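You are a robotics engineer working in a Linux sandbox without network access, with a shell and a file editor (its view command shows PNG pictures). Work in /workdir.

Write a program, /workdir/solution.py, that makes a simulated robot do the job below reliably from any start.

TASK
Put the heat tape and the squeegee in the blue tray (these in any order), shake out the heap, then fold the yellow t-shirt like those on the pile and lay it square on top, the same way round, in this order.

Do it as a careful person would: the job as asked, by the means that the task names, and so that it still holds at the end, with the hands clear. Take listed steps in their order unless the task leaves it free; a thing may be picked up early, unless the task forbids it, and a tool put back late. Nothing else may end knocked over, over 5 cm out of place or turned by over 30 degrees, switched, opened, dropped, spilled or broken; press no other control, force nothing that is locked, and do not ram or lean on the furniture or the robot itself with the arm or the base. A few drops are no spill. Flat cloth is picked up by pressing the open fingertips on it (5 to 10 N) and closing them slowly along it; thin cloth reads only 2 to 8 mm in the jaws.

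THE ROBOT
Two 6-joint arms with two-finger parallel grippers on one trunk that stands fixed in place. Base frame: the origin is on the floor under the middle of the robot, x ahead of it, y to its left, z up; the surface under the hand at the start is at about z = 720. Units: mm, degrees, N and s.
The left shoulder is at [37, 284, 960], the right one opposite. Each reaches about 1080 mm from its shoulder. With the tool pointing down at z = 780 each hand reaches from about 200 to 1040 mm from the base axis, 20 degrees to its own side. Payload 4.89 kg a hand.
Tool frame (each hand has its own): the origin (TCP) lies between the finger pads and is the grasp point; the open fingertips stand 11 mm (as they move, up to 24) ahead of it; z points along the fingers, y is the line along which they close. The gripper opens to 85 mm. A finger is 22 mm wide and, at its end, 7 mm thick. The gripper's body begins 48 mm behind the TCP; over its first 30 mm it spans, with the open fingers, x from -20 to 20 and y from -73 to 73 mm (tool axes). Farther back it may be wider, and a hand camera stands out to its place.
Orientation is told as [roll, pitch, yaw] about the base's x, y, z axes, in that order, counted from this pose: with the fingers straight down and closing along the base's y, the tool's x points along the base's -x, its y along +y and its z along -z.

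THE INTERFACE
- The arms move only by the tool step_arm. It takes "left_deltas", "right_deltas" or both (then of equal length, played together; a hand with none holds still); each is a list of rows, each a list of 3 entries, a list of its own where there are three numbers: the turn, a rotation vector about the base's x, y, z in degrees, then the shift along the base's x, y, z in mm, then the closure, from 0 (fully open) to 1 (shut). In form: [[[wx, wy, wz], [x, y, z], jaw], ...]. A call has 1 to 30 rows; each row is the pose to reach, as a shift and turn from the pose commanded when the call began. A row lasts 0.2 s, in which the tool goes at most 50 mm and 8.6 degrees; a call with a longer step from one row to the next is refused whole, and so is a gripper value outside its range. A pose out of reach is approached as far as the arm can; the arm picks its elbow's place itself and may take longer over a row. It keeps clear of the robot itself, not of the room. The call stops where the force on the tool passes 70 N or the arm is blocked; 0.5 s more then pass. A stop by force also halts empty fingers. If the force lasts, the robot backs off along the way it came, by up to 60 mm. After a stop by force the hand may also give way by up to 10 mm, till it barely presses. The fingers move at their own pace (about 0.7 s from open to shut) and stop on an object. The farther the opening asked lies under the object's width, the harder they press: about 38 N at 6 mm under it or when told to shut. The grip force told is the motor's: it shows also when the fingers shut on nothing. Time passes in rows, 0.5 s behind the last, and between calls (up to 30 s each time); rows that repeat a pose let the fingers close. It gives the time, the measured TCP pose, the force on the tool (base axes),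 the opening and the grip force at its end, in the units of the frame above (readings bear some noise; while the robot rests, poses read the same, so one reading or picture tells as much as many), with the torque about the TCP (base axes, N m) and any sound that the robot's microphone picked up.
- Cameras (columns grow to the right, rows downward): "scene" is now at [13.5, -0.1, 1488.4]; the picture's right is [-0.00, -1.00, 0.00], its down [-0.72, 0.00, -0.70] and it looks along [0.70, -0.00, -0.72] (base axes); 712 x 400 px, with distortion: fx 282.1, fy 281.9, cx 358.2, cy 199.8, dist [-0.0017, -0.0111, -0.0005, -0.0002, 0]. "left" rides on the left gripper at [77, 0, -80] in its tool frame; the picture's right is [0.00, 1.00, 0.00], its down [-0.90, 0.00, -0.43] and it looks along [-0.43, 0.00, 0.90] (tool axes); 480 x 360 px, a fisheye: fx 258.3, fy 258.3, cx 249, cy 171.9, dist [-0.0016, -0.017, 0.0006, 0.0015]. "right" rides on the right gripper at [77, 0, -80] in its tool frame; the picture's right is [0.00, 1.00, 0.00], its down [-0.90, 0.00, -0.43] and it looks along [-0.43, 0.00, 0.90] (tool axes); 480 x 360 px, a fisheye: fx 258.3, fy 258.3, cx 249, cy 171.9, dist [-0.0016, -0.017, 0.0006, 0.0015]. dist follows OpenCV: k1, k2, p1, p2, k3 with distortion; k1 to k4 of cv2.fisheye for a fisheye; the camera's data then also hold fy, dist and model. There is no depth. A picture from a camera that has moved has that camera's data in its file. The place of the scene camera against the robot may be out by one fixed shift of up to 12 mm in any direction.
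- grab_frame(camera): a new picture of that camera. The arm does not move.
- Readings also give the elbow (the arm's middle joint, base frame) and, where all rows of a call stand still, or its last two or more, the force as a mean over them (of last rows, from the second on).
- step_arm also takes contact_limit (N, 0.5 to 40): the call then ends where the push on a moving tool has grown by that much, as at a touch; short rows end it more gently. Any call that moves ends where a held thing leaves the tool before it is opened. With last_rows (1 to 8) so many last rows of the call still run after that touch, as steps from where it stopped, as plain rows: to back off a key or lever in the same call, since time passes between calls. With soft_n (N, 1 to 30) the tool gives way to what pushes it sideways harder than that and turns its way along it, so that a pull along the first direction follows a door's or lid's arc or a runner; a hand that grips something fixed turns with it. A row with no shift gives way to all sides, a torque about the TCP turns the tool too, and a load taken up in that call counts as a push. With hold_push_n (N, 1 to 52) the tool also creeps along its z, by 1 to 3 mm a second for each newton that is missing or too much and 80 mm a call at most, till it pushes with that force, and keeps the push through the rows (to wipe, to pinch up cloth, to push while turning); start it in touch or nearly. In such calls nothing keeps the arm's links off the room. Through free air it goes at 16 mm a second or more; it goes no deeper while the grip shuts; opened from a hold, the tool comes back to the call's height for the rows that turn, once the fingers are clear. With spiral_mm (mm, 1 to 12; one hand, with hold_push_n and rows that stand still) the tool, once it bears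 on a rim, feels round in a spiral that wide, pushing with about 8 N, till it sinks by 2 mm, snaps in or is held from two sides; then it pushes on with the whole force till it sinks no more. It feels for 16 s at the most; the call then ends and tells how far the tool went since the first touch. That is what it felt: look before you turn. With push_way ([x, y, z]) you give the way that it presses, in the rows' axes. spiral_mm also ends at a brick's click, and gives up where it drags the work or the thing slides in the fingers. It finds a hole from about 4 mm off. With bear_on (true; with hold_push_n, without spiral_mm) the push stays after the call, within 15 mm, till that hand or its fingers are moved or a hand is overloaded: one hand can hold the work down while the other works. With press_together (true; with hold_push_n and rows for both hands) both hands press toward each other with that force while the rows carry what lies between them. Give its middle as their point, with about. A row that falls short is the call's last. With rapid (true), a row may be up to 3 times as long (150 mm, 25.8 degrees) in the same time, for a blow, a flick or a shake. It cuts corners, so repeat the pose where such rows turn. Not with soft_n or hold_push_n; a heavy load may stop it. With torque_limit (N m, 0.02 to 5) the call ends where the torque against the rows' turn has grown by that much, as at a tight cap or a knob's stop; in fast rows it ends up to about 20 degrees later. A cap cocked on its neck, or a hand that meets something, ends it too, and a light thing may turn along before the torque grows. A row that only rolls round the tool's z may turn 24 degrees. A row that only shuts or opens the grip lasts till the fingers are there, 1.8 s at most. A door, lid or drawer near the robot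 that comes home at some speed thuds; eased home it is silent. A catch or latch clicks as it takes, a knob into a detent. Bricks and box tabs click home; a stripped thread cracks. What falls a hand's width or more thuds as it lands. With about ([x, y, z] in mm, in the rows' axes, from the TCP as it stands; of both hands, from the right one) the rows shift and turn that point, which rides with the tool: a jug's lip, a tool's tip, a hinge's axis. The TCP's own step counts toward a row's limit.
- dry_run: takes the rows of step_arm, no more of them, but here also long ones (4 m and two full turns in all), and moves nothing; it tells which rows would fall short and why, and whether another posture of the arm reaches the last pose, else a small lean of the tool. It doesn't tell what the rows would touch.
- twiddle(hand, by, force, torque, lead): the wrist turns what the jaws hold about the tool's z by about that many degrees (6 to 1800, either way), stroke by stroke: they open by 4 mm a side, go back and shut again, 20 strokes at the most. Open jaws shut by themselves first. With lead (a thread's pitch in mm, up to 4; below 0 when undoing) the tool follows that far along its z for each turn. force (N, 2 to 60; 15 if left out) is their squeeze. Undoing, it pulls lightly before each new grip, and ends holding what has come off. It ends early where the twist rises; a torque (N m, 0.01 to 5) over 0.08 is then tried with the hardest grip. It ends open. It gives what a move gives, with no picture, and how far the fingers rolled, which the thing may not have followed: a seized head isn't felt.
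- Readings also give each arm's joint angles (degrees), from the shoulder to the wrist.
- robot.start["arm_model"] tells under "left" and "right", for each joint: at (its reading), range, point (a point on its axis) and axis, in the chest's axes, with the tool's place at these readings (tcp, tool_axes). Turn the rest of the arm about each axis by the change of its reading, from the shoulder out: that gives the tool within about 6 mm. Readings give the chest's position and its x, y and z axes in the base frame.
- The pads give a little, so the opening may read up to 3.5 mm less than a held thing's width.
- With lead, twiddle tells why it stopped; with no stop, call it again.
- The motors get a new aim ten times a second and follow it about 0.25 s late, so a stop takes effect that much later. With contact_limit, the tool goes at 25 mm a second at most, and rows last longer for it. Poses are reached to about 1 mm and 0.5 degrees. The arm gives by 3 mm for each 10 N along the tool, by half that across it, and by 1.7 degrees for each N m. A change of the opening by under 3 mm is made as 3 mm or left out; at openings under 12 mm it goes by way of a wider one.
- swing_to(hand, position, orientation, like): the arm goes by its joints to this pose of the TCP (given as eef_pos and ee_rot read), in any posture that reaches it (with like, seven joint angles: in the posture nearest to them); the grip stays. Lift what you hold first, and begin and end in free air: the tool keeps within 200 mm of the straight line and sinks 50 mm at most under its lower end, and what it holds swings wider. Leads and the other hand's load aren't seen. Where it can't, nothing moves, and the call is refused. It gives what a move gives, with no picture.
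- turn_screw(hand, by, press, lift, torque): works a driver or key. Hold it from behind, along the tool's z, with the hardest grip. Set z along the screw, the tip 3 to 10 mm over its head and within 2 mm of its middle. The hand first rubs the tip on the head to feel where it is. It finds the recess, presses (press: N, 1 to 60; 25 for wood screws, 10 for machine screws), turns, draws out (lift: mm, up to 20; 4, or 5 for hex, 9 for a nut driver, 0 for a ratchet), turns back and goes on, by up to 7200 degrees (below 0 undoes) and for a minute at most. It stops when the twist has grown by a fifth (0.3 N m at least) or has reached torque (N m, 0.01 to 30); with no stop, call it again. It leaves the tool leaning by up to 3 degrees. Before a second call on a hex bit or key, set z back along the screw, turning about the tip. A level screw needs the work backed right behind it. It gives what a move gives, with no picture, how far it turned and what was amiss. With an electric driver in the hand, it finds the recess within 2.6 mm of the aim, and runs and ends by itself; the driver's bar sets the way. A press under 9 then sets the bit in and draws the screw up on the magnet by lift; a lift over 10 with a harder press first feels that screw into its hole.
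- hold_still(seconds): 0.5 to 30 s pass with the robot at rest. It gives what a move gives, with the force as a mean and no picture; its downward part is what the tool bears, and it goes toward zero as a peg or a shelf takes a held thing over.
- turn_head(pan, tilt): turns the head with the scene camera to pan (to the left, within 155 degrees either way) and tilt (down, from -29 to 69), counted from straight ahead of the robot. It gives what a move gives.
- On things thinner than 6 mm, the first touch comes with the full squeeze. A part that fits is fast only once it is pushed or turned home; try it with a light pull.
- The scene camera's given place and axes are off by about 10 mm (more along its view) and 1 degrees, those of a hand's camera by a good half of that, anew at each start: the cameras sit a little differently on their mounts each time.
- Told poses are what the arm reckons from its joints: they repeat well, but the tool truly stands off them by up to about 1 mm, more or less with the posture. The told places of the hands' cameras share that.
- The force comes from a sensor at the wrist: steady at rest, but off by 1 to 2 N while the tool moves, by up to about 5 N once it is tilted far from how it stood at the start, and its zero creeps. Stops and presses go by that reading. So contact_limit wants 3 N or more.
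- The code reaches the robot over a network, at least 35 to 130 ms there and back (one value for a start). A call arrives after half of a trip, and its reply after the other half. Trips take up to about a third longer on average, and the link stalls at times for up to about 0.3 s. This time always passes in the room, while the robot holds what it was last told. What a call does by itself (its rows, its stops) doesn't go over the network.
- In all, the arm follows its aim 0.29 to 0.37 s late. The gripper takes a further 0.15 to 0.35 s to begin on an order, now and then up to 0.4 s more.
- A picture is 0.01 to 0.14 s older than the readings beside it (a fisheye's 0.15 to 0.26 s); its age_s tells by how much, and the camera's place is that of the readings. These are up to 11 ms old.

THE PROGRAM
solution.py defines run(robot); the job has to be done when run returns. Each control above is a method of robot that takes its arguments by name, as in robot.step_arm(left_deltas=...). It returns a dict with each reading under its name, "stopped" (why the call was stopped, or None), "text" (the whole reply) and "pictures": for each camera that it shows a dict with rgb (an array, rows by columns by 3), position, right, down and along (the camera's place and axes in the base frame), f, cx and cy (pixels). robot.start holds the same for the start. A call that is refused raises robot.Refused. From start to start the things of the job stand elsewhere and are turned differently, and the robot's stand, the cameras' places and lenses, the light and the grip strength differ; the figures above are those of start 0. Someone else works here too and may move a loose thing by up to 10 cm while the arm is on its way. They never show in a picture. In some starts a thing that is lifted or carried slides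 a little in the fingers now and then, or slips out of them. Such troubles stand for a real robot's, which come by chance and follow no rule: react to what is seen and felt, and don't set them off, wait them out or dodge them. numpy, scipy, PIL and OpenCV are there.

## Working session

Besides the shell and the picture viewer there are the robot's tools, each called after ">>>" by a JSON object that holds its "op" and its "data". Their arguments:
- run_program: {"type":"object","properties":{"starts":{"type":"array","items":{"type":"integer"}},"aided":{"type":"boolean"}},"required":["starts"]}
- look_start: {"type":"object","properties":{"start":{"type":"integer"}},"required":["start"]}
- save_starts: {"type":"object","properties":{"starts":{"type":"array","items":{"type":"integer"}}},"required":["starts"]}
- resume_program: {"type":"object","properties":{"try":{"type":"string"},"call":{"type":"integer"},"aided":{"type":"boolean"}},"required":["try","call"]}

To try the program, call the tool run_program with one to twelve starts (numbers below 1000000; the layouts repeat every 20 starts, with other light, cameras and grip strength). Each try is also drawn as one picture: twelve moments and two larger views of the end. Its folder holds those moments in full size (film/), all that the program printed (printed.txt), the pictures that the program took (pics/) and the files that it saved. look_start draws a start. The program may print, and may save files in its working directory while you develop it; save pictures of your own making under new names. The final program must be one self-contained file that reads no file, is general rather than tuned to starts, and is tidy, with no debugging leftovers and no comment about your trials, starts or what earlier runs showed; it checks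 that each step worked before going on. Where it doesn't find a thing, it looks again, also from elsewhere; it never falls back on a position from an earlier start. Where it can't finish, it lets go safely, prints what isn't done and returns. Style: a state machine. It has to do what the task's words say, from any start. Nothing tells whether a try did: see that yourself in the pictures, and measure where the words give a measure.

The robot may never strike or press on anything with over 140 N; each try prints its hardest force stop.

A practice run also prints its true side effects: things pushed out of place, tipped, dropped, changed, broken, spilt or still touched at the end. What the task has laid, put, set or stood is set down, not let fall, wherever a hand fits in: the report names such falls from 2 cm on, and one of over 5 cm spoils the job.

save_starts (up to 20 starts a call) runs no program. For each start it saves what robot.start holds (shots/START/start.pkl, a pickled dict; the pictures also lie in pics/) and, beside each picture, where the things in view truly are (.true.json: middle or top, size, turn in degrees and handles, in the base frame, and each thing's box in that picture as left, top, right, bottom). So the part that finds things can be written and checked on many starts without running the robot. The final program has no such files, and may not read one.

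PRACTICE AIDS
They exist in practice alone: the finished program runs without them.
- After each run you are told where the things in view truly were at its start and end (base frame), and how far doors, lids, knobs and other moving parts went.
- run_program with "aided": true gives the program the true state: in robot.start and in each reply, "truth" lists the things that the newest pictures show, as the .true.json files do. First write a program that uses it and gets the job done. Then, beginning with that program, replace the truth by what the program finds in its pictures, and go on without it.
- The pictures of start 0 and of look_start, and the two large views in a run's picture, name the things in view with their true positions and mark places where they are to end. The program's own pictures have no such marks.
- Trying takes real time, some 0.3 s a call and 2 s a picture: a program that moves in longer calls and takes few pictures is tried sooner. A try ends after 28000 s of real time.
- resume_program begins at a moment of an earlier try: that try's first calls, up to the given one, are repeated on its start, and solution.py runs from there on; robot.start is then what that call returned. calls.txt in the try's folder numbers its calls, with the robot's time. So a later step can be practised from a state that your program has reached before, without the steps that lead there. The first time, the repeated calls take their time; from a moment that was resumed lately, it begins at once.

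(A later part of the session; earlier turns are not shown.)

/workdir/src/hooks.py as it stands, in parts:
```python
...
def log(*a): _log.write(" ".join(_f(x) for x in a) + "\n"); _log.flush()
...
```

```bash
cd /workdir && cat src/hooks.py src/x1.py build.sh dev/lib.py dev/ed.py; for s in 0 1 2 3 5 6; do echo "== $s"; cat runs/012_start$s/log.txt | cut -c1-170 | head -70; done
```

```text
# ================================================================ development only
import time, traceback
_log = open("log.txt", "w")
_S = {"n": 0, "stage": "", "truth": None}
def _f(x):
    if isinstance(x, (np.ndarray, float, np.floating)): return str(np.round(x, 1).tolist())
    if isinstance(x, (tuple, list)): return "(" + " ".join(_f(v) for v in x) + ")"
    return str(x)
def log(*a): _log.write(" ".join(_f(x) for x in a) + "\n"); _log.flush()
STARTS = {560.7: 0, 675.9: 1, 598.0: 2, 656.1: 3, 593.6: 4, 664.6: 5, 685.7: 6, 619.3: 7, 544.5: 8, 591.7: 9, 614.4: 10, 616.4: 11, 652.0: 12, 645.2: 13, 561.6: 14, 674.5: 15, 535.8: 17, 600.4: 18, 641.5: 19}
class Spy:
    def __init__(s, robot): s.r = robot; s.start = robot.start; s.Refused = robot.Refused; s.t = robot.start["time_s"]
    def step_arm(s, **kw):
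        t = time.time(); L = s.r.step_arm(**kw); _S["n"] += 1
        hs = [h for h in HANDS if h + "_deltas" in kw]
        log("#%d t=%.1f dt=%.1f rows=%d real=%.0f" % (_S["n"], L["time_s"], L["time_s"] - s.t, len(kw[hs[0] + "_deltas"]), time.time() - t),
            *[h[0] + str([round(v) for v in L[h + "_eef_pos"]]) + " F" + _f(np.array(L[h + "_force"])) + " w" + str(L[h + "_gripper_width"]) for h in hs], L["stopped"] or "")
        s.t = L["time_s"]; return L
    def grab_frame(s, camera, tag=None):
        r = s.r.grab_frame(camera=camera); _S["n"] += 1
        log("#%d look" % _S["n"], camera, tag or _S["stage"]); _S["truth"] = r.get("truth") or _S["truth"]
        for t in r.get("truth") or []:
            if t["name"] == "yellow t-shirt" and "own_corners" in t:
                log("   truth", np.array(t["own_corners"]).astype(int), np.array(t["neck"]).astype(int), "open", "%.2f" % t["lies_open"], "top", t["top_z"])
        return r
    def __getattr__(s, k): _S["n"] += 1; return getattr(s.r, k)
def _wrap(cls, name, before=None, after=None):
    old = getattr(cls, name)
    def new(self, *a, **k):
        if before: before(self, *a, **k)
        out = old(self, *a, **k)
        if after: after(self, out, *a, **k)
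        return out
    new.__name__ = name; setattr(cls, name, new)
def _stage(name):
    def f(self, *a, **k):
        _S["stage"] = name; _S["job"] = self; log("==", name, "t=%.0f" % self.arms.reading["time_s"])
        if "stage" in vars(type(self.arms.robot.r)): self.arms.robot.r.stage(name, self)
    return f
for _n in [n for n in vars(Job) if n in "calibrate stow map_table inspect shake_heap shake_by_corner lay_by_shoulders lay_by_hem fold_side check_side tuck fold_half stack check_stack recover".split()]: _wrap(Job, _n, _stage(_n))
def _gaps(self, rows, options):
    g, m = 1e9, 1e9
    for row in rows:
        P = {**self.pose, **row}; (a, ma), (b, mb) = (arm_shape(h, P[h]) for h in HANDS)
        if min(arm_gap(a, b) - 9, ma, mb) < min(g - 9, m): w = [(P[h].pos.round(), np.round(P[h].yaw), np.round(P[h].lean)) for h in HANDS]
        g, m = min(g, arm_gap(a, b)), min(m, ma, mb)
    if g < 12 or m < 3: log("   !! tight: gap %.0f reach %.0f" % (g, m), _S["stage"], w)
def _stray(self, out, rows, options):
    for h, p in rows[-1].items():
        if self.pose[h] is not p: log("   resync", h, p.pos, self.pose[h].pos)
_wrap(Arms, "play", _gaps, _stray)
_wrap(Matcher, "fit", None, lambda self, out, *a, **k: log("   fit", "flat" if k.get("flat") else "fold", "%.2f" % out[0], out[1], "area", len(a[0]) * 4))
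_wrap(Eyes, "calibrate", None, lambda self, out, *a: log("   calib", len(a[0]), out, self.error["left"], self.error["right"], "ERR", repr({k: v.round(3).tolist() for k, v in self.error.items()})))
_wrap(Job, "map_table", None, lambda self, out: log("   map", self.left, self.right, self.near))
_wrap(Job, "see_pile", None, lambda self, out: log("   pile", out, [(t["centre"], t["yaw"]) for t in _S["truth"] or [] if t["name"].startswith("folded")]))
_wrap(Job, "stretch", None, lambda self, out, *a: log("   span", out))
_wrap(Job, "pinch", lambda self, grips, leans=None: log("   grips", [(h, g.start, g.axis, g.yaw) for h, g in grips.items()], list((leans or {}).values())))
_Setback_init = Setback.__init__
Setback.__init__ = lambda s, m: (log("   SETBACK", m), _Setback_init(s, m))[1]
def snap(job, tag, cams=("scene",)):
    for c in cams: job.arms.robot.grab_frame(camera=c, tag=tag)
def run(robot):
    spy = Spy(robot); job = Job(spy); sid = STARTS.get(robot.start["left_eef_pos"][0], -1)
    try:
        setup(job, sid, spy)
        job.work()
    except Exception:
        log(traceback.format_exc()); print(traceback.format_exc().strip().split("\n")[-1][:150])
    log("end", job.arms.reading["time_s"])
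class Enough(Exception): pass
def setup(job, sid, spy):
    k = {0: 0, 1: 1, 2: 2, 3: 3, 5: 4, 6: 5, 7: 6, 8: 7, 9: 8, 10: 9, 12: 10, 13: 11}.get(sid, 0)
    job.SHOULDER, job.SHOULDER_BITE = [(np.array([36., 115]), Bite(45., 35., 20., 3.)), (np.array([45., 135]), Bite(36., 26., 26., 3.)), (np.array([36., 115]), Bite(36., 26., 8., 3.))][k % 3]
    job.FLAP_BITE, job.FOLD_AT = [(Bite(40., 30., 30., 3.), (90., 85.)), (Bite(30., 22., 22., 3.), (90., 85.)), (Bite(40., 30., 12., 3.), (92., 78.)), (Bite(36., 30., 24., 3.), (94., 70.))][k % 4]
    job.BY_FOLD = k % 2 == 1 if k < 6 else k % 2 == 0
    job.HEM_BITE = [Bite(45., 38., 38., 7.), Bite(45., 36., 18., 7.)][k // 3 % 2]
    job.PACKET_BITE = [Bite(60., 50., 50., 15.), Bite(60., 48., 22., 15.), Bite(50., 40., 30., 18.)][k // 2 % 3]
    log("variant", k, job.SHOULDER, job.SHOULDER_BITE, job.FLAP_BITE, job.FOLD_AT, job.HEM_BITE, job.PACKET_BITE, job.BY_FOLD)
    def after_pinch(self, out, grips, leans=None):
        if len(grips) == 2: snap(self, "pinched " + _S["stage"], HANDS)
    _wrap(Job, "pinch", None, after_pinch)
    _wrap(Job, "let_go", lambda self, *a, **k: snap(self, "before letgo " + _S["stage"], ("scene", "right")) if _S["stage"] in ("lay_by_shoulders", "fold_side", "fold_half", "stack") else None)
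    _wrap(Job, "lay", lambda self, *a, **k: snap(self, "hang " + _S["stage"]) if _S["stage"] != "lay_by_shoulders" else None)
    def limit(t):
        def f(self):
            if self.arms.reading["time_s"] > t: raise Enough
        return f
    for n, t in (("shake_heap", 170), ("shake_by_corner", 200), ("lay_by_shoulders", 250), ("recover", 250)): _wrap(Job, n, limit(t))
#!/bin/bash
# usage: build.sh [experiment]   (no argument: the final program)
cd /workdir
if [ -z "$1" ]; then cat src/a_core.py src/b_eyes.py src/c_job.py > solution.py
else cat src/a_core.py src/b_eyes.py src/c_job.py src/hooks.py src/$1.py > solution.py; fi
import sys, re, glob, json, runpy, os, numpy as np, cv2
sys.path.insert(0, '/workdir/dev')
from views import looks, sheet
G = {}
exec(''.join(open('/workdir/src/%s.py' % f).read() for f in ('a_core', 'b_eyes', 'c_job')), G)
globals().update({k: v for k, v in G.items() if not k.startswith('__')})
def errors(d):
    for l in open(d + '/log.txt'):
        if 'ERR' in l: return {k: np.array(v) for k, v in eval(l.split('ERR')[1]).items()}
    return {k: np.zeros(6) for k in ('scene', 'left', 'right')}
def pic(path):
    d = os.path.dirname(os.path.dirname(path)); cam = path[:-4].split('_')[-1]
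    raw = json.load(open(path[:-4] + '.json')); rgb = cv2.imread(path)[:, :, ::-1]
    first = sorted(glob.glob(f'{d}/pics/*_{cam}.png'))[0]
    p = {**raw, 'rgb': (rgb * Eyes.balance(cv2.imread(first)[:, :, ::-1])).astype(np.float32), 'position': np.array(raw['position'], float), 'axes': np.array([raw['right'], raw['down'], raw['along']], float)}
    return nudged(p, errors(d)[cam])
def draw(view, polys=(), pts=(), text=''):
    im = np.clip(view.rgb, 0, 255).astype(np.uint8)[::-1, ::-1].copy()
    px = lambda P: (view.xy[-1, -1] - np.asarray(P, float)[..., :2])[..., ::-1] / view.cell
    for P in polys: cv2.polylines(im, [np.int32(px(P) * 16)], True, (255, 0, 0), 1, cv2.LINE_AA, 4)
    for P, n in pts:
        c = tuple(np.int32(px(P)).tolist()); cv2.circle(im, c, 2, (200, 0, 200), -1); cv2.putText(im, n, (c[0] + 3, c[1]), 0, 0.4, (200, 0, 200), 1)
    cv2.putText(im, text, (2, 12), 0, 0.42, (0, 0, 0), 3); cv2.putText(im, text, (2, 12), 0, 0.42, (255, 255, 255), 1)
    return im
class Ed:
    def __init__(s, p): s.p = '/workdir/' + p; s.s = open(s.p).read()
    def __call__(s, a, b):
        assert a in s.s, a
        s.s = s.s.replace(a, b); open(s.p, 'w').write(s.s); return s
    def between(s, a, b, new):
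        i = s.s.index(a); j = s.s.index(b, i); s.s = s.s[:i] + new + s.s[j:]; open(s.p, 'w').write(s.s); return s
== 0
variant 0 [36.0, 115.0] (45.0 35.0 20.0 3.0) (40.0 30.0 30.0 3.0) (90.0 85.0) (45.0 38.0 38.0 7.0) (60.0 50.0 50.0 15.0) False
== calibrate t=0
#1 t=3.2 dt=3.2 rows=8 real=3 l[450, 450, 1050] F[0.7, -1.2, -0.1] w85.3 r[729, 1, 1050] F[0.4, 0.5, -0.3] w85.3 
#2 look right calibrate
   truth [[565, 59, 722], [601, -25, 722], [634, -50, 721], [579, 125, 721]] [731, 33, 722] open 0.20 top 793.0
#3 t=5.0 dt=1.8 rows=5 real=2 r[535, 0, 1095] F[0.8, 0.4, -0.1] w85.3 
#4 look right calibrate
   truth [[565, 59, 722], [601, -25, 722], [634, -50, 721], [579, 125, 721]] [731, 33, 722] open 0.20 top 793.0
#5 t=7.0 dt=2.0 rows=5 real=2 r[550, -162, 1121] F[0.5, 0.6, 0.1] w85.3 
#6 look right calibrate
   truth [[565, 59, 722], [601, -25, 722], [634, -50, 721], [579, 125, 721]] [731, 33, 722] open 0.20 top 793.0
#7 t=9.3 dt=2.3 rows=7 real=2 r[550, -542, 1121] F[-0.2, 0.6, -0.2] w85.3 
#8 look right calibrate
   truth [[565, 59, 722], [601, -25, 722], [634, -50, 721], [579, 125, 721]] [731, 33, 722] open 0.20 top 793.0
#9 t=12.0 dt=2.7 rows=9 real=3 r[492, -332, 901] F[0.4, -0.3, -0.4] w85.3 
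#10 look right calibrate
   truth [[565, 59, 722], [601, -25, 722], [634, -50, 721], [579, 125, 721]] [731, 33, 722] open 0.20 top 793.0
#11 t=14.1 dt=2.1 rows=6 real=2 r[520, -358, 904] F[0.1, -0.4, -1.0] w85.3 
#12 look right calibrate
   truth [[565, 59, 722], [601, -25, 722], [634, -50, 721], [579, 125, 721]] [731, 33, 722] open 0.20 top 793.0
#13 t=15.8 dt=1.7 rows=4 real=2 r[520, -259, 876] F[0.8, 1.3, -1.2] w85.3 
#14 look right calibrate
   truth [[565, 59, 722], [601, -25, 722], [634, -50, 721], [579, 125, 721]] [731, 33, 722] open 0.20 top 793.0
#15 t=18.0 dt=2.2 rows=7 real=3 r[550, -342, 872] F[-0.1, 0.5, -0.3] w85.3 
#16 look right calibrate
   truth [[565, 59, 722], [601, -25, 722], [634, -50, 721], [579, 125, 721]] [731, 33, 722] open 0.20 top 793.0
#17 t=19.9 dt=1.9 rows=5 real=2 r[450, -559, 1100] F[0.4, 0.5, -0.9] w85.3 
#18 t=22.5 dt=2.6 rows=9 real=3 l[550, -66, 1050] F[-0.2, -0.2, -0.4] w85.3 
#19 look left calibrate
   truth [[565, 59, 722], [601, -25, 722], [634, -50, 721], [579, 125, 721]] [731, 33, 722] open 0.20 top 793.0
#20 t=23.6 dt=1.1 rows=1 real=1 r[450, -560, 1100] F[-0.2, 0.5, -0.1] w85.3 
#21 t=25.5 dt=1.9 rows=6 real=3 l[550, -268, 878] F[-0.3, -0.3, 0.0] w85.3 
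#22 look left calibrate
   truth [[565, 59, 722], [601, -25, 722], [634, -50, 721], [579, 125, 721]] [731, 33, 722] open 0.20 top 793.0
#23 t=28.4 dt=2.9 rows=10 real=4 l[450, 449, 1050] F[-0.7, -0.3, -0.8] w85.3 
   calib 8 ([521.6, -344.2, 765.3] 0.6) [3.1, -0.8, 3.0, -0.5, 0.5, 0.0] [2.7, -5.3, 1.5, -0.4, -0.0, -0.2] ERR {'scene': [0.0, 0.0, 0.0, 0.0, 0.0, 0.0], 'right': [2.737,
== map_table t=28
#24 t=31.2 dt=2.8 rows=10 real=4 l[450, 449, 1050] F[0.0, -0.9, -0.1] w85.3 r[730, 1, 1050] F[-0.1, -0.3, 0.1] w85.3 
#25 look right map_table
   truth [[565, 59, 722], [601, -25, 722], [634, -50, 721], [579, 125, 721]] [731, 33, 722] open 0.20 top 793.0
#26 t=33.0 dt=1.8 rows=5 real=2 r[535, 0, 1095] F[0.5, 0.1, -0.4] w85.3 
#27 look right map_table
   truth [[565, 59, 722], [601, -25, 722], [634, -50, 721], [579, 125, 721]] [731, 33, 722] open 0.20 top 793.0
   map 329.9 -216.0 356.0
== inspect t=33
#28 t=35.1 dt=2.1 rows=5 real=2 l[450, 449, 1050] F[0.3, 0.1, -0.2] w85.3 r[730, 27, 1050] F[-0.5, 0.6, -0.1] w85.3 
#29 look right inspect
   truth [[565, 59, 722], [601, -25, 722], [634, -50, 721], [579, 125, 721]] [731, 33, 722] open 0.20 top 793.0
#30 t=36.9 dt=1.8 rows=5 real=2 r[535, 27, 1095] F[-0.2, 0.4, -0.4] w85.3 
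#31 look right inspect
   truth [[565, 59, 722], [601, -25, 722], [634, -50, 721], [579, 125, 721]] [731, 33, 722] open 0.20 top 793.0
== shake_heap t=37
#32 t=39.1 dt=2.2 rows=6 real=3 r[629, 48, 860] F[-0.2, 0.7, -0.2] w45.2 
#33 t=40.5 dt=1.4 rows=3 real=9 r[630, 49, 778] F[0.1, 0.5, 0.8] w45.2 
#34 t=43.4 dt=2.9 rows=1 real=51 r[629, 49, 778] F[-0.4, 0.5, 1.1] w4.4 
#35 t=46.8 dt=3.4 rows=13 real=47 l[500, 557, 1000] F[-0.4, 0.0, -0.4] w85.3 r[497, 233, 1239] F[0.6, -0.4, -1.0] w4.4 
#36 t=49.5 dt=2.7 rows=8 real=29 r[497, 233, 1240] F[0.0, 0.4, -0.8] w4.4 
#37 t=53.3 dt=3.8 rows=15 real=39 l[500, 96, 1000] F[-0.6, 0.0, -1.1] w85.3 r[500, -217, 924] F[0.5, 0.9, 0.0] w4.4 
#38 look left shake_heap
   truth [[469, -247, 731], [548, -255, 816], [551, -51, 721], [445, -54, 721]] [549, 29, 729] open 0.23 top 919.0
   grips ((left [475.5, 37.5] 22.1 -67.9)) ()
#39 t=56.1 dt=2.8 rows=9 real=26 l[476, 37, 763] F[-0.6, -0.9, 0.0] w45.2 
#40 t=57.6 dt=1.5 rows=4 real=17 l[476, 37, 744] F[-1.9, -0.1, 8.8] w45.9 
#41 t=65.2 dt=7.6 rows=8 real=94 l[476, 36, 747] F[-0.7, -1.0, 9.2] w6.8 
#42 t=67.5 dt=2.3 rows=8 real=33 l[500, 157, 1103] F[-0.3, -0.7, -1.1] w6.5 r[500, -42, 1104] F[-0.4, 0.2, -0.8] w4.4 
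#43 t=69.4 dt=1.9 rows=3 real=22 r[500, -42, 1104] F[0.0, -0.2, -0.6] w59.8 
#44 t=72.8 dt=3.4 rows=13 real=31 l[500, -120, 1238] F[-0.2, -0.3, -1.0] w6.5 r[500, -443, 1000] F[-0.5, 1.1, -0.2] w84.7 
#45 t=76.5 dt=3.7 rows=15 real=48 l[500, 331, 923] F[-0.2, -0.5, -0.5] w6.5 r[500, 18, 1000] F[0.4, 0.2, -0.2] w84.7 
#46 look right shake_heap
   truth [[514, 42, 723], [476, -57, 729], [518, 176, 721], [507, 296, 778]] [500, 325, 852] open 0.33 top 916.0
== 1
variant 1 [45.0, 135.0] (36.0 26.0 26.0 3.0) (30.0 22.0 22.0 3.0) (90.0 85.0) (45.0 38.0 38.0 7.0) (60.0 50.0 50.0 15.0) True
== calibrate t=0
#1 t=3.0 dt=3.0 rows=7 real=4 l[449, 450, 1050] F[-0.1, -0.4, -0.4] w85.1 r[730, 0, 1050] F[0.4, -0.1, 0.8] w85.1 
#2 look right calibrate
   truth [[596, 105, 722], [565, 18, 722], [573, -22, 721], [650, 144, 721]] [701, -25, 722] open 0.20 top 793.0
#3 t=4.8 dt=1.8 rows=5 real=2 r[535, 0, 1095] F[-0.1, -0.2, 0.4] w85.1 
#4 look right calibrate
   truth [[596, 105, 722], [565, 18, 722], [573, -22, 721], [650, 144, 721]] [701, -25, 722] open 0.20 top 793.0
#5 t=6.5 dt=1.7 rows=4 real=2 r[573, -138, 1121] F[-0.1, -0.4, 0.1] w85.1 
#6 look right calibrate
   truth [[596, 105, 722], [565, 18, 722], [573, -22, 721], [650, 144, 721]] [701, -25, 722] open 0.20 top 793.0
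#7 t=8.8 dt=2.3 rows=7 real=2 r[573, -517, 1121] F[0.0, 0.5, 0.1] w85.1 
#8 look right calibrate
   truth [[596, 105, 722], [565, 18, 722], [573, -22, 721], [650, 144, 721]] [701, -25, 722] open 0.20 top 793.0
#9 t=11.5 dt=2.7 rows=9 real=3 r[515, -307, 901] F[-0.4, -0.7, 0.0] w85.1 
#10 look right calibrate
   truth [[596, 105, 722], [565, 18, 722], [573, -22, 721], [650, 144, 721]] [701, -25, 722] open 0.20 top 793.0
#11 t=13.6 dt=2.1 rows=6 real=2 r[543, -333, 903] F[-0.1, 0.0, 1.6] w85.1 
< truncated lines 217-343 >
... w85.1 
#2 look right calibrate
   truth [[690, 100, 722], [599, 110, 722], [562, 94, 721], [741, 57, 721]] [587, -31, 722] open 0.21 top 793.0
#3 t=4.8 dt=1.8 rows=5 real=2 r[535, 0, 1095] F[0.5, -0.1, 0.0] w85.1 
#4 look right calibrate
   truth [[690, 100, 722], [599, 110, 722], [562, 94, 721], [741, 57, 721]] [587, -31, 722] open 0.21 top 793.0
#5 t=6.7 dt=1.9 rows=5 real=2 r[541, -174, 1121] F[0.0, -0.1, 0.3] w85.1 
#6 look right calibrate
   truth [[690, 100, 722], [599, 110, 722], [562, 94, 721], [741, 57, 721]] [587, -31, 722] open 0.21 top 793.0
#7 t=8.9 dt=2.2 rows=7 real=3 r[542, -554, 1121] F[0.1, 0.0, 0.3] w85.1 
#8 look right calibrate
   truth [[690, 100, 722], [599, 110, 722], [562, 94, 721], [741, 57, 721]] [587, -31, 722] open 0.21 top 793.0
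#9 t=11.5 dt=2.6 rows=9 real=3 r[483, -343, 901] F[-0.1, -0.2, 0.0] w85.1 
#10 look right calibrate
   truth [[690, 100, 722], [599, 110, 722], [562, 94, 721], [741, 57, 721]] [587, -31, 722] open 0.21 top 793.0
#11 t=13.5 dt=2.0 rows=6 real=2 r[512, -370, 904] F[-1.5, 1.4, 0.1] w85.1 
#12 look right calibrate
   truth [[690, 100, 722], [599, 110, 722], [562, 94, 721], [741, 57, 721]] [587, -31, 722] open 0.21 top 793.0
#13 t=15.2 dt=1.7 rows=4 real=2 r[512, -272, 876] F[1.6, -1.1, 0.8] w85.1 
#14 look right calibrate
   truth [[690, 100, 722], [599, 110, 722], [562, 94, 721], [741, 57, 721]] [587, -31, 722] open 0.21 top 793.0
#15 t=17.4 dt=2.2 rows=7 real=3 r[542, -354, 871] F[-0.4, 0.3, 0.5] w85.1 
#16 look right calibrate
   truth [[690, 100, 722], [599, 110, 722], [562, 94, 721], [741, 57, 721]] [587, -31, 722] open 0.21 top 793.0
#17 t=19.4 dt=2.0 rows=5 real=3 r[450, -560, 1100] F[-0.2, 0.1, 0.2] w85.1 
#18 t=21.8 dt=2.4 rows=9 real=4 l[541, -78, 1050] F[1.7, 1.2, 1.0] w85.1 
#19 look left calibrate
   truth [[690, 100, 722], [599, 110, 722], [562, 94, 721], [741, 57, 721]] [587, -31, 722] open 0.21 top 793.0
#20 t=22.9 dt=1.1 rows=1 real=1 r[450, -560, 1100] F[0.0, 0.1, 0.1] w85.1 
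#21 t=24.7 dt=1.8 rows=6 real=2 l[542, -279, 877] F[1.4, 1.6, 0.8] w85.1 
#22 look left calibrate
   truth [[690, 100, 722], [599, 110, 722], [562, 94, 721], [741, 57, 721]] [587, -31, 722] open 0.21 top 793.0
#23 t=27.6 dt=2.9 rows=10 real=4 l[449, 450, 1050] F[-0.3, 0.0, -0.1] w85.1 
   calib 8 ([518.2, -353.0, 764.9] 0.4) [4.9, 1.9, -0.0, 0.4, 0.3, 0.3] [4.3, 2.0, 2.9, 0.2, 0.3, -0.6] ERR {'scene': [0.0, 0.0, 0.0, 0.0, 0.0, 0.0], 'right': [4.283, 1.9
== map_table t=28
#24 t=30.5 dt=2.9 rows=10 real=4 l[449, 450, 1050] F[0.1, 0.1, -0.1] w85.1 r[730, 0, 1050] F[0.1, 0.4, 0.1] w85.1 
#25 look right map_table
   truth [[690, 100, 722], [599, 110, 722], [562, 94, 721], [741, 57, 721]] [587, -31, 722] open 0.21 top 793.0
#26 t=32.3 dt=1.8 rows=5 real=2 r[534, 0, 1095] F[-0.2, 0.4, 0.1] w85.1 
#27 look right map_table
   truth [[690, 100, 722], [599, 110, 722], [562, 94, 721], [741, 57, 721]] [587, -31, 722] open 0.21 top 793.0
   map 320.0 -225.8 366.0
== inspect t=32
#28 t=34.4 dt=2.1 rows=5 real=3 l[450, 450, 1050] F[0.3, 0.0, -0.6] w85.1 r[730, 17, 1050] F[0.4, 0.5, 0.4] w85.1 
#29 look right inspect
   truth [[690, 100, 722], [599, 110, 722], [562, 94, 721], [741, 57, 721]] [587, -31, 722] open 0.21 top 793.0
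#30 t=36.1 dt=1.7 rows=5 real=3 r[535, 18, 1095] F[0.4, 0.3, 0.3] w85.1 
#31 look right inspect
   truth [[690, 100, 722], [599, 110, 722], [562, 94, 721], [741, 57, 721]] [587, -31, 722] open 0.21 top 793.0
== shake_heap t=36
#32 t=38.5 dt=2.4 rows=6 real=3 r[652, 53, 860] F[0.0, 0.1, 0.2] w45.1 
#33 t=39.8 dt=1.3 rows=3 real=12 r[652, 53, 778] F[-0.3, -0.3, 0.9] w45.1 
#34 t=42.1 dt=2.3 rows=1 real=42 r[652, 53, 778] F[-0.2, -0.5, 1.0] w3.5 
#35 t=45.4 dt=3.3 rows=13 real=46 l[500, 547, 1000] F[-0.4, 0.2, -0.2] w85.1 r[496, 223, 1238] F[-0.4, 0.5, -0.8] w3.3 
#36 t=48.0 dt=2.6 rows=8 real=27 r[496, 223, 1238] F[-0.3, 0.7, -0.5] w3.3 
#37 t=51.7 dt=3.7 rows=15 real=37 l[500, 87, 1000] F[-0.1, 0.0, 0.2] w85.1 r[500, -227, 923] F[-0.6, 1.1, 0.3] w3.3 
#38 look left shake_heap
   truth [[464, -199, 724], [474, -247, 786], [536, -125, 721], [458, 59, 732]] [554, -13, 731] open 0.25 top 916.0
   grips ((left [498.4, 40.0] 1.2 -88.8)) ()
#39 t=54.2 dt=2.5 rows=8 real=21 l[498, 40, 763] F[-0.2, 0.1, 0.1] w45.1 
#40 t=55.7 dt=1.5 rows=4 real=14 l[499, 40, 744] F[-0.9, 0.4, 7.8] w45.5 
#41 t=63.8 dt=8.1 rows=8 real=90 l[499, 40, 746] F[0.8, 0.2, 7.9] w6.8 
#42 t=66.1 dt=2.3 rows=8 real=26 l[500, 147, 1104] F[0.4, -0.1, -0.6] w3.5 r[500, -53, 1104] F[-0.2, 0.0, -0.4] w3.3 
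#43 t=68.0 dt=1.9 rows=3 real=20 r[500, -53, 1104] F[-0.3, -0.1, 0.4] w59.6 
#44 t=71.3 dt=3.3 rows=13 real=29 l[500, -128, 1239] F[0.3, 0.7, -0.1] w3.5 r[499, -452, 1000] F[-0.4, 0.3, 0.1] w85.1 
#45 t=75.0 dt=3.7 rows=15 real=38 l[499, 321, 924] F[0.4, 0.7, -0.1] w3.5 r[500, 8, 1000] F[-0.3, 0.3, 0.4] w85.1 
#46 look right shake_heap
   truth [[530, 89, 730], [472, -97, 722], [500, 7, 727], [490, 345, 887]] [456, 255, 728] open 0.39 top 920.0
== 5
variant 4 [45.0, 135.0] (36.0 26.0 26.0 3.0) (40.0 30.0 30.0 3.0) (90.0 85.0) (45.0 36.0 18.0 7.0) (50.0 40.0 30.0 18.0) False
== calibrate t=0
#1 t=2.9 dt=2.9 rows=6 real=3 l[450, 450, 1050] F[0.2, 0.7, -0.6] w85.2 r[730, 0, 1050] F[-0.5, 0.2, 0.7] w85.2 
#2 look right calibrate
   truth [[660, -31, 722], [718, 39, 722], [726, 79, 721], [595, -49, 721]] [607, 128, 722] open 0.20 top 793.0
#3 t=4.8 dt=1.9 rows=5 real=2 r[535, 0, 1095] F[0.1, 0.1, 0.1] w85.2 
#4 look right calibrate
   truth [[660, -31, 722], [718, 39, 722], [726, 79, 721], [595, -49, 721]] [607, 128, 722] open 0.20 top 793.0
#5 t=6.8 dt=2.0 rows=5 real=2 r[531, -159, 1120] F[-0.8, 0.0, 0.2] w85.2 
#6 look right calibrate
   truth [[660, -31, 722], [718, 39, 722], [726, 79, 721], [595, -49, 721]] [607, 128, 722] open 0.20 top 793.0
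#7 t=9.1 dt=2.3 rows=7 real=2 r[531, -539, 1121] F[0.4, 0.2, 0.1] w85.2 
#8 look right calibrate
   truth [[660, -31, 722], [718, 39, 722], [726, 79, 721], [595, -49, 721]] [607, 128, 722] open 0.20 top 793.0
#9 t=11.8 dt=2.7 rows=9 real=3 r[473, -328, 900] F[-0.1, 0.1, 0.6] w85.2 
#10 look right calibrate
   truth [[660, -31, 722], [718, 39, 722], [726, 79, 721], [595, -49, 721]] [607, 128, 722] open 0.20 top 793.0
#11 t=14.0 dt=2.2 rows=6 real=2 r[501, -355, 903] F[-0.7, 0.9, -0.6] w85.2 
#12 look right calibrate
   truth [[660, -31, 722], [718, 39, 722], [726, 79, 721], [595, -49, 721]] [607, 128, 722] open 0.20 top 793.0
#13 t=15.7 dt=1.7 rows=4 real=2 r[502, -257, 876] F[-1.5, -0.7, 2.3] w85.2 
#14 look right calibrate
   truth [[660, -31, 722], [718, 39, 722], [726, 79, 721], [595, -49, 721]] [607, 128, 722] open 0.20 top 793.0
#15 t=18.0 dt=2.3 rows=7 real=3 r[532, -339, 871] F[0.5, -0.2, 0.6] w85.2 
#16 look right calibrate
   truth [[660, -31, 722], [718, 39, 722], [726, 79, 721], [595, -49, 721]] [607, 128, 722] open 0.20 top 793.0
#17 t=19.9 dt=1.9 rows=5 real=2 r[450, -560, 1099] F[-0.4, -0.1, 0.3] w85.2 
#18 t=22.4 dt=2.5 rows=9 real=3 l[531, -62, 1050] F[0.3, 0.9, -1.5] w85.2 
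#19 look left calibrate
   truth [[660, -31, 722], [718, 39, 722], [726, 79, 721], [595, -49, 721]] [607, 128, 722] open 0.20 top 793.0
#20 t=23.6 dt=1.2 rows=1 real=1 r[450, -560, 1100] F[-0.1, 0.5, -0.1] w85.2 
#21 t=25.6 dt=2.0 rows=6 real=3 l[531, -264, 878] F[0.3, -0.1, -1.0] w85.2 
#22 look left calibrate
   truth [[660, -31, 722], [718, 39, 722], [726, 79, 721], [595, -49, 721]] [607, 128, 722] open 0.20 top 793.0
#23 t=28.5 dt=2.9 rows=10 real=3 l[449, 450, 1050] F[0.0, -0.3, -0.9] w85.2 
   calib 8 ([516.1, -344.2, 764.6] 0.5) [-1.0, -1.4, 2.0, -0.2, 0.2, -0.0] [-5.3, 5.7, 3.7, -0.4, 0.6, -0.5] ERR {'scene': [0.0, 0.0, 0.0, 0.0, 0.0, 0.0], 'right': [-5.27
== map_table t=28
#24 t=31.4 dt=2.9 rows=10 real=3 l[450, 450, 1050] F[-0.6, 1.0, 0.1] w85.2 r[730, 0, 1050] F[0.0, -0.5, 0.7] w85.2 
#25 look right map_table
   truth [[660, -31, 722], [718, 39, 722], [726, 79, 721], [595, -49, 721]] [607, 128, 722] open 0.20 top 793.0
#26 t=33.2 dt=1.8 rows=5 real=2 r[535, 0, 1095] F[0.6, -0.4, 0.4] w85.2 
#27 look right map_table
   truth [[660, -31, 722], [718, 39, 722], [726, 79, 721], [595, -49, 721]] [607, 128, 722] open 0.20 top 793.0
   map 310.3 -224.0 366.0
== inspect t=33
#28 t=35.3 dt=2.1 rows=5 real=2 l[450, 451, 1050] F[-0.5, 0.1, -0.4] w85.2 r[730, 13, 1049] F[0.4, 0.3, 1.8] w85.2 
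#29 look right inspect
   truth [[660, -31, 722], [718, 39, 722], [726, 79, 721], [595, -49, 721]] [607, 128, 722] open 0.20 top 793.0
#30 t=37.1 dt=1.8 rows=5 real=2 r[535, 13, 1095] F[-0.2, 0.0, 0.4] w85.2 
#31 look right inspect
   truth [[660, -31, 722], [718, 39, 722], [726, 79, 721], [595, -49, 721]] [607, 128, 722] open 0.20 top 793.0
== shake_heap t=37
#32 t=39.4 dt=2.3 rows=6 real=3 r[645, 30, 860] F[-0.2, -0.4, 0.3] w45.1 
#33 t=40.7 dt=1.3 rows=3 real=10 r[645, 30, 778] F[-0.2, -0.1, 1.0] w45.1 
#34 t=43.1 dt=2.4 rows=1 real=39 r[645, 30, 778] F[-0.2, -0.2, 1.1] w7.2 
#35 t=46.5 dt=3.4 rows=13 real=60 l[500, 544, 1000] F[0.1, 0.2, 0.2] w85.2 r[497, 219, 1238] F[0.6, 0.1, -0.4] w6.7 
#36 t=49.1 dt=2.6 rows=8 real=37 r[497, 219, 1238] F[0.5, 0.2, -0.9] w6.7 
#37 t=52.9 dt=3.8 rows=15 real=50 l[500, 83, 1000] F[0.2, 0.2, 0.3] w85.2 r[500, -231, 923] F[0.2, 0.2, 0.4] w6.7 
#38 look left shake_heap
   truth [[529, -146, 746], [500, -155, 835], [432, -65, 752], [583, -69, 721]] [465, -104, 724] open 0.21 top 926.0
   SETBACK the shirt is not in view
== recover t=53
#39 t=55.0 dt=2.1 rows=3 real=25 l[500, 83, 1050] F[-0.4, 0.5, -0.3] w50.4 r[500, -231, 973] F[-0.5, -0.3, -0.3] w50.9 
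== inspect t=55
#40 t=57.3 dt=2.3 rows=7 real=8 l[450, 451, 1050] F[0.2, 0.2, -0.7] w85.2 r[730, 13, 1050] F[0.0, -0.4, 0.8] w85.2 
#41 look right inspect
   truth [[529, -134, 738], [507, -140, 765], [431, -67, 751], [583, -69, 721]] [465, -104, 724] open 0.24 top 822.0
#42 t=59.2 dt=1.9 rows=5 real=2 r[534, 13, 1095] F[-0.2, 0.1, 0.7] w85.2 
#43 look right inspect
   truth [[529, -134, 738], [507, -140, 765], [431, -67, 751], [583, -69, 721]] [465, -104, 724] open 0.24 top 822.0
== 6
variant 5 [36.0, 115.0] (36.0 26.0 8.0 3.0) (30.0 22.0 22.0 3.0) (90.0 85.0) (45.0 36.0 18.0 7.0) (50.0 40.0 30.0 18.0) True
== calibrate t=0
#1 t=3.2 dt=3.2 rows=7 real=4 l[450, 450, 1050] F[0.1, -0.5, 0.1] w85.3 r[730, 1, 1050] F[0.4, -0.5, 0.2] w85.3 
#2 look right calibrate
   truth [[696, -8, 722], [708, 83, 722], [692, 120, 721], [652, -58, 721]] [566, 97, 722] open 0.20 top 793.0
#3 t=5.2 dt=2.0 rows=5 real=2 r[535, 0, 1095] F[0.2, 0.5, 0.3] w85.3 
#4 look right calibrate
   truth [[696, -8, 722], [708, 83, 722], [692, 120, 721], [652, -58, 721]] [566, 97, 722] open 0.20 top 793.0
#5 t=7.5 dt=2.3 rows=5 real=2 r[563, -174, 1120] F[0.2, 0.3, -0.3] w85.3 
#6 look right calibrate
   truth [[696, -8, 722], [708, 83, 722], [692, 120, 721], [652, -58, 721]] [566, 97, 722] open 0.20 top 793.0
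#7 t=9.9 dt=2.4 rows=7 real=3 r[562, -554, 1121] F[1.0, -0.2, -0.5] w85.3 
#8 look right calibrate
   truth [[696, -8, 722], [708, 83, 722], [692, 120, 721], [652, -58, 721]] [566, 97, 722] open 0.20 top 793.0
#9 t=12.9 dt=3.0 rows=9 real=3 r[505, -343, 901] F[0.4, 0.1, 0.5] w85.3 
#10 look right calibrate
   truth [[696, -8, 722], [708, 83, 722], [692, 120, 721], [652, -58, 721]] [566, 97, 722] open 0.20 top 793.0
#11 t=15.2 dt=2.3 rows=6 real=2 r[533, -370, 904] F[-1.3, 0.9, 1.6] w85.3 
#12 look right calibrate
   truth [[696, -8, 722], [708, 83, 722], [692, 120, 721], [652, -58, 721]] [566, 97, 722] open 0.20 top 793.0
#13 t=17.1 dt=1.9 rows=4 real=2 r[533, -271, 876] F[1.2, -1.4, -2.6] w85.3 
#14 look right calibrate
   truth [[696, -8, 722], [708, 83, 722], [692, 120, 721], [652, -58, 721]] [566, 97, 722] open 0.20 top 793.0
#15 t=19.6 dt=2.5 rows=7 real=3 r[563, -353, 871] F[0.2, -0.2, -0.4] w85.3 
#16 look right calibrate
   truth [[696, -8, 722], [708, 83, 722], [692, 120, 721], [652, -58, 721]] [566, 97, 722] open 0.20 top 793.0
#17 t=21.8 dt=2.2 rows=5 real=3 r[450, -560, 1100] F[0.5, -0.6, 0.3] w85.3 
#18 t=24.4 dt=2.6 rows=9 real=3 l[563, -77, 1050] F[-0.1, 1.0, -1.5] w85.3 
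#19 look left calibrate
   truth [[696, -8, 722], [708, 83, 722], [692, 120, 721], [652, -58, 721]] [566, 97, 722] open 0.20 top 793.0
#20 t=25.7 dt=1.3 rows=1 real=1 r[450, -560, 1100] F[0.0, -0.4, 0.1] w85.3 
#21 t=27.8 dt=2.1 rows=6 real=4 l[563, -279, 877] F[-0.1, 1.3, -1.0] w85.3 
#22 look left calibrate
   truth [[696, -8, 722], [708, 83, 722], [692, 120, 721], [652, -58, 721]] [566, 97, 722] open 0.20 top 793.0
#23 t=30.9 dt=3.1 rows=10 real=4 l[450, 450, 1050] F[-0.3, -0.7, -0.2] w85.3 
   calib 8 ([533.0, -364.6, 763.6] 0.3) [-3.0, -0.6, 0.1, -0.2, -0.1, -0.1] [2.1, 0.2, -2.7, 0.1, -0.3, 0.0] ERR {'scene': [0.0, 0.0, 0.0, 0.0, 0.0, 0.0], 'right': [2.121
== map_table t=31
#24 t=33.9 dt=3.0 rows=10 real=4 l[450, 450, 1050] F[-0.5, -0.4, -0.6] w85.3 r[730, 0, 1050] F[0.8, -0.2, -0.3] w85.3 
#25 look right map_table
   truth [[696, -8, 722], [708, 83, 722], [692, 120, 721], [652, -58, 721]] [566, 97, 722] open 0.20 top 793.0
#26 t=35.9 dt=2.0 rows=5 real=2 r[535, 0, 1095] F[0.6, -0.4, -0.4] w85.3 
#27 look right map_table
   truth [[696, -8, 722], [708, 83, 722], [692, 120, 721], [652, -58, 721]] [566, 97, 722] open 0.20 top 793.0
   map 315.1 -240.0 366.0
== inspect t=36
#28 t=38.1 dt=2.2 rows=5 real=3 l[450, 450, 1050] F[-0.1, -0.1, -0.6] w85.3 r[730, 7, 1050] F[0.2, -0.2, 0.0] w85.3 
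#29 look right inspect
   truth [[696, -8, 722], [708, 83, 722], [692, 120, 721], [652, -58, 721]] [566, 97, 722] open 0.20 top 793.0
#30 t=40.1 dt=2.0 rows=5 real=2 r[535, 8, 1095] F[0.8, -0.3, 0.3] w85.3 
#31 look right inspect
   truth [[696, -8, 722], [708, 83, 722], [692, 120, 721], [652, -58, 721]] [566, 97, 722] open 0.20 top 793.0
== shake_heap t=40
#32 t=42.6 dt=2.5 rows=6 real=3 r[652, 35, 860] F[0.1, 0.4, -0.2] w45.2 
#33 t=44.0 dt=1.4 rows=3 real=12 r[652, 35, 779] F[0.1, 0.0, 1.0] w45.2 
#34 t=49.8 dt=5.8 rows=1 real=92 r[652, 36, 778] F[0.5, -0.1, 1.0] w6.8 
#35 t=53.4 dt=3.6 rows=13 real=49 l[500, 538, 1000] F[-0.9, -0.4, 0.4] w85.3 r[500, 214, 1238] F[0.2, 0.1, -0.1] w6.5 
#36 t=56.6 dt=3.2 rows=8 real=33 r[500, 213, 1238] F[0.1, 0.3, 0.2] w6.5 
#37 t=60.6 dt=4.0 rows=15 real=40 l[500, 77, 1000] F[-0.2, -0.4, -0.1] w85.3 r[500, -237, 924] F[0.3, 0.7, 0.7] w6.5 
#38 look left shake_heap
   truth [[553, -148, 774], [509, -160, 853], [455, -91, 752], [572, -54, 721]] [417, -109, 721] open 0.18 top 930.0
   SETBACK the shirt is not in view
== recover t=61
#39 t=62.9 dt=2.3 rows=3 real=23 l[500, 78, 1050] F[-0.4, -0.6, -0.3] w50.3 r[500, -237, 973] F[0.0, 0.2, 0.8] w50.0 
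== inspect t=63
#40 t=65.3 dt=2.4 rows=7 real=4 l[450, 450, 1050] F[-0.3, -0.3, -0.3] w85.3 r[730, 8, 1050] F[0.3, -0.2, -0.3] w84.7 
#41 look right inspect
   truth [[557, -155, 760], [498, -155, 752], [455, -93, 750], [572, -55, 721]] [417, -109, 722] open 0.20 top 817.0
#42 t=67.3 dt=2.0 rows=5 real=2 r[535, 7, 1095] F[0.5, -0.5, 0.4] w84.7 
#43 look right inspect
   truth [[557, -155, 760], [498, -155, 752], [455, -93, 750], [572, -55, 721]] [417, -109, 722] open 0.20 top 817.0
```

View /workdir/runs/012_start0/film.png

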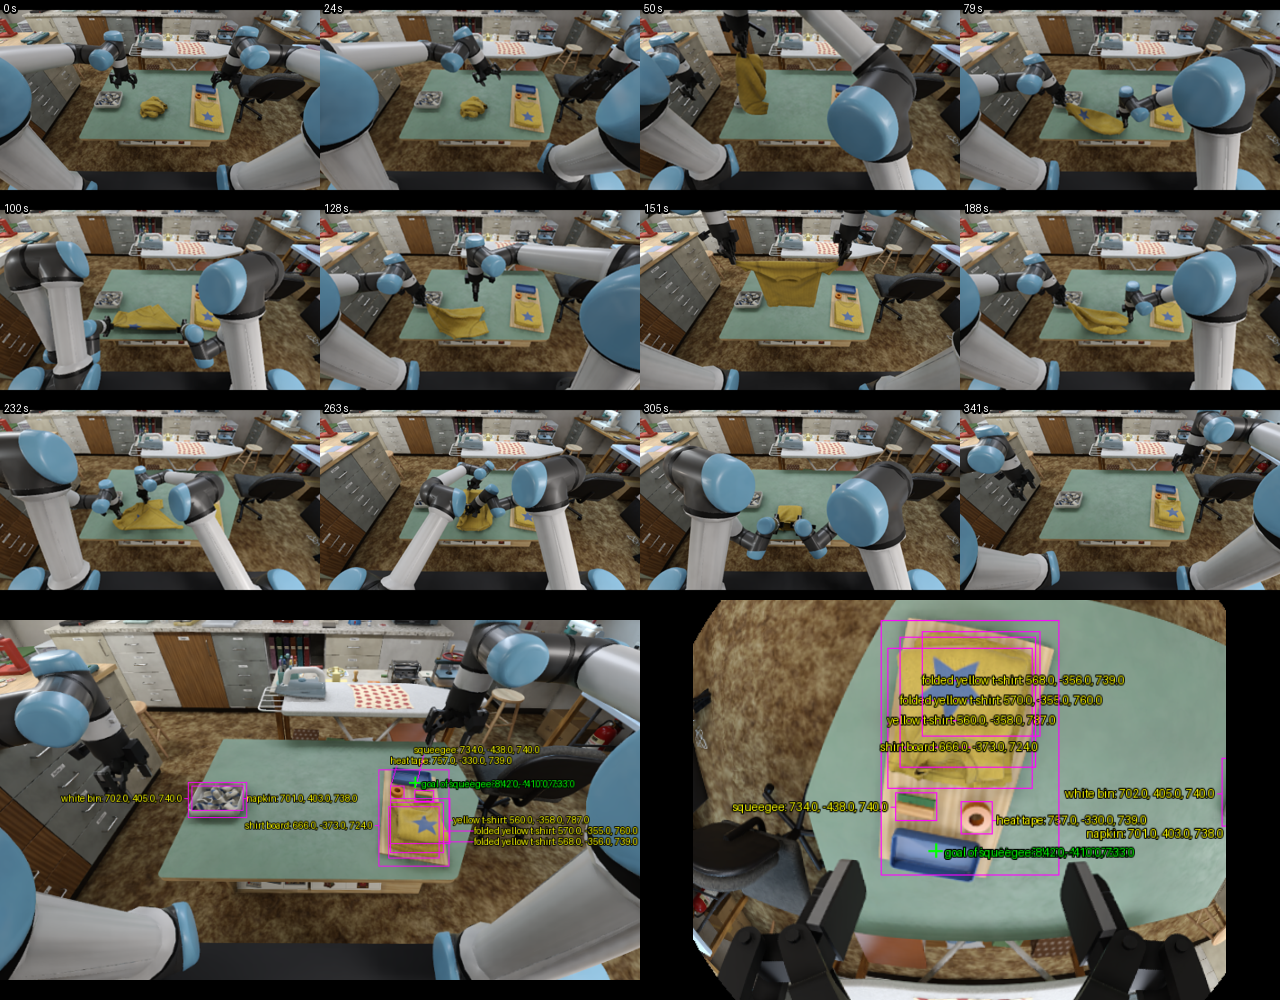

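```bash
cd /workdir && cat dev/views.py | head -40; cat > dev/brief.py <<'E'
import sys,re,glob
for d in sorted(glob.glob(f'/workdir/runs/{sys.argv[1]}_start*'), key=lambda d:int(d.split('start')[1])):
    if len(sys.argv)>2 and d.split('start')[1] not in sys.argv[2:]: continue
    out=[]
    for l in open(d+'/log.txt'):
        l=l.strip()
        if l.startswith('== '):
            n=l.split()[1]
            if n not in('calibrate','map_table','inspect'): out.append('|'+n.replace('shake_','sh_').replace('lay_by_','L_')+'@'+l.split('t=')[1])
        elif l.startswith('fit'): out.append(l.split()[1][:2]+l.split()[2])
        elif l.startswith('SETBACK'): out.append('!!'+l[8:60])
        elif l.startswith('span'): out.append('sp'+l.split()[1][:3])
        elif l.startswith('resync'): out.append('RS')
        elif l.startswith('!! tight'): out.append('T')
        elif l.startswith('end') or l.startswith('note'): out.append(l[:70])
    print(d.split('start')[1]+':',' '.join(out))
E
python3 dev/brief.py 012
```

```text
import sys,re,glob; sys.path.insert(0,'/workdir/dev')
from cam import *
def looks(d):
    out=[]; L=open(d+'/log.txt').read().split('\n')
    for i,l in enumerate(L):
        m=re.match(r'#(\d+) look (\w+) ?(.*)',l)
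        if m:
            tr=None
            if L[i+1].startswith('   truth'):
                v=[int(x) for x in re.findall(r'-?\d+',L[i+1].split('open')[0])]; tr=np.array(v).reshape(5,3)
            out.append([m.group(2),m.group(3),tr,None])
    for cam in ('scene','left','right'):
        fs=sorted(glob.glob(f'{d}/pics/*_{cam}.png'))[1:]
        for o,f in zip([o for o in out if o[0]==cam],fs): o[3]=f
    return out
def tile(o,res=1.6,box=(380,1000,-240,340),z=724):
    p=load(o[3]); im=ortho(p,z,*box,res=res).copy()
    if o[2] is not None:
        for k,(q,n) in enumerate(zip(o[2],'HHSSN')):
            c=(int((box[3]-q[1])/res),int((box[1]-q[0])/res)); cv2.circle(im,c,2,(255,0,0),-1); cv2.putText(im,n,(c[0]+3,c[1]),0,0.4,(255,0,0),1)
    cv2.putText(im,o[3].split('/')[1]+' '+o[3][-12:-4]+' '+o[1],(2,12),0,0.4,(0,0,0),1)
    return im
def sheet(ims,n,path='tmp/a.png'):
    h=max(i.shape[0] for i in ims); w=max(i.shape[1] for i in ims)
    ims=[cv2.copyMakeBorder(i,0,h-i.shape[0],0,w-i.shape[1],0) for i in ims]
    ims+=[np.zeros_like(ims[0])]*(-len(ims)%n)
    cv2.imwrite(path,np.vstack([np.hstack(ims[i:i+n]) for i in range(0,len(ims),n)])[:,:,::-1])
0: |sh_heap@37 RS RS sp475 RS RS RS RS RS fl2.67 fo0.06 |sh_by_corner@106 RS RS sp494 RS RS RS RS RS fl0.76 fo0.10 |sh_by_corner@163 RS RS sp526 RS RS RS fl1.96 fo0.10 |L_shoulders@220 fl0.41 |fold_side@251 fo0.20 |fold_side@271 |fold_half@291 |stack@312 T end 340.7
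1: |sh_heap@36 RS RS sp499 RS RS RS fl2.78 fo0.15 |sh_by_corner@114 RS RS sp504 RS RS RS fl5.07 fo1.11 |sh_by_corner@168 RS RS sp500 RS RS RS fl2.25 fo0.12 |L_shoulders@226 RS RS end 246.9
2: |sh_heap@36 RS RS sp500 RS RS RS RS RS fl2.75 fo0.17 |sh_by_corner@113 RS RS sp510 RS RS RS fl2.08 fo0.12 |L_shoulders@168 fl0.20 |fold_side@199 T fo0.11 |fold_side@228 T RS RS T RS RS T |fold_half@255 |stack@277 T end 322.2
3: |sh_heap@36 RS RS sp512 RS RS RS RS RS fl2.23 fo0.15 |L_shoulders@104 fl0.20 |fold_side@133 fo0.17 |fold_side@156 |fold_half@175 |stack@200 end 231.8
5: |sh_heap@37 !!the shirt is not in view |recover@53 |sh_heap@59 RS RS sp431 fl3.52 fo0.29 |sh_by_corner@139 RS RS sp508 !!the right hand holds no cloth |recover@179 end 184.9
6: |sh_heap@40 !!the shirt is not in view |recover@61 |sh_heap@67 RS RS sp516 RS RS RS RS RS fl1.24 fo0.13 |L_shoulders@144 RS RS !!the arms were stopped: stopped in row 4 (left hand): |recover@170 fl2.21 fo0.18 |sh_by_corner@177 RS RS sp515 RS RS RS RS RS fl2.63 fo0.19 end 232.7
7: |sh_heap@36 RS RS sp509 RS RS RS RS RS fl1.48 fo0.09 |L_shoulders@112 fl0.22 |fold_side@143 fo0.10 |fold_side@165 T RS RS |fold_half@192 |stack@213 end 242.5
8: |sh_heap@37 !!the shirt is not in view |recover@53 |sh_heap@59 RS RS sp398 fl11.37 fo3.19 |sh_by_corner@133 RS RS sp399 fl7.17 fo1.21 |sh_by_corner@190 RS RS sp498 RS RS RS RS fl2.88 fo0.21 end 246.9
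9: |sh_heap@37 RS RS sp493 RS RS RS fl2.72 fo0.07 |sh_by_corner@116 RS RS sp375 fl0.99 fo0.15 |sh_by_corner@175 RS RS sp467 RS RS RS RS RS fl0.54 fo0.15 end 231.5
10: |sh_heap@38 RS RS sp416 fl3.62 fo0.37 |sh_by_corner@116 RS RS sp333 fl0.35 |L_shoulders@171 fl0.12 |fold_side@202 fo0.05 |fold_side@226 |fold_half@247 |stack@276 T end 311.3
12: |sh_heap@36 !!the shirt is not in view |recover@52 |sh_heap@58 RS RS sp506 RS RS RS RS RS fl4.30 fo0.80 |sh_by_corner@130 RS RS sp501 RS RS RS RS RS fl1.62 fo0.14 |L_shoulders@185 fl0.16 |L_shoulders@221 fl0.13 |fold_side@252 T fo0.09 |fold_side@277 |fold_half@304 |stack@332 end 359.4
13: |sh_heap@38 RS RS sp510 RS RS RS fl2.65 fo0.12 |sh_by_corner@118 RS RS sp494 RS RS RS RS RS fl5.58 fo1.26 |sh_by_corner@177 RS RS sp482 RS RS RS RS RS fl1.95 fo0.08 |L_shoulders@236 RS RS end 257.8
```

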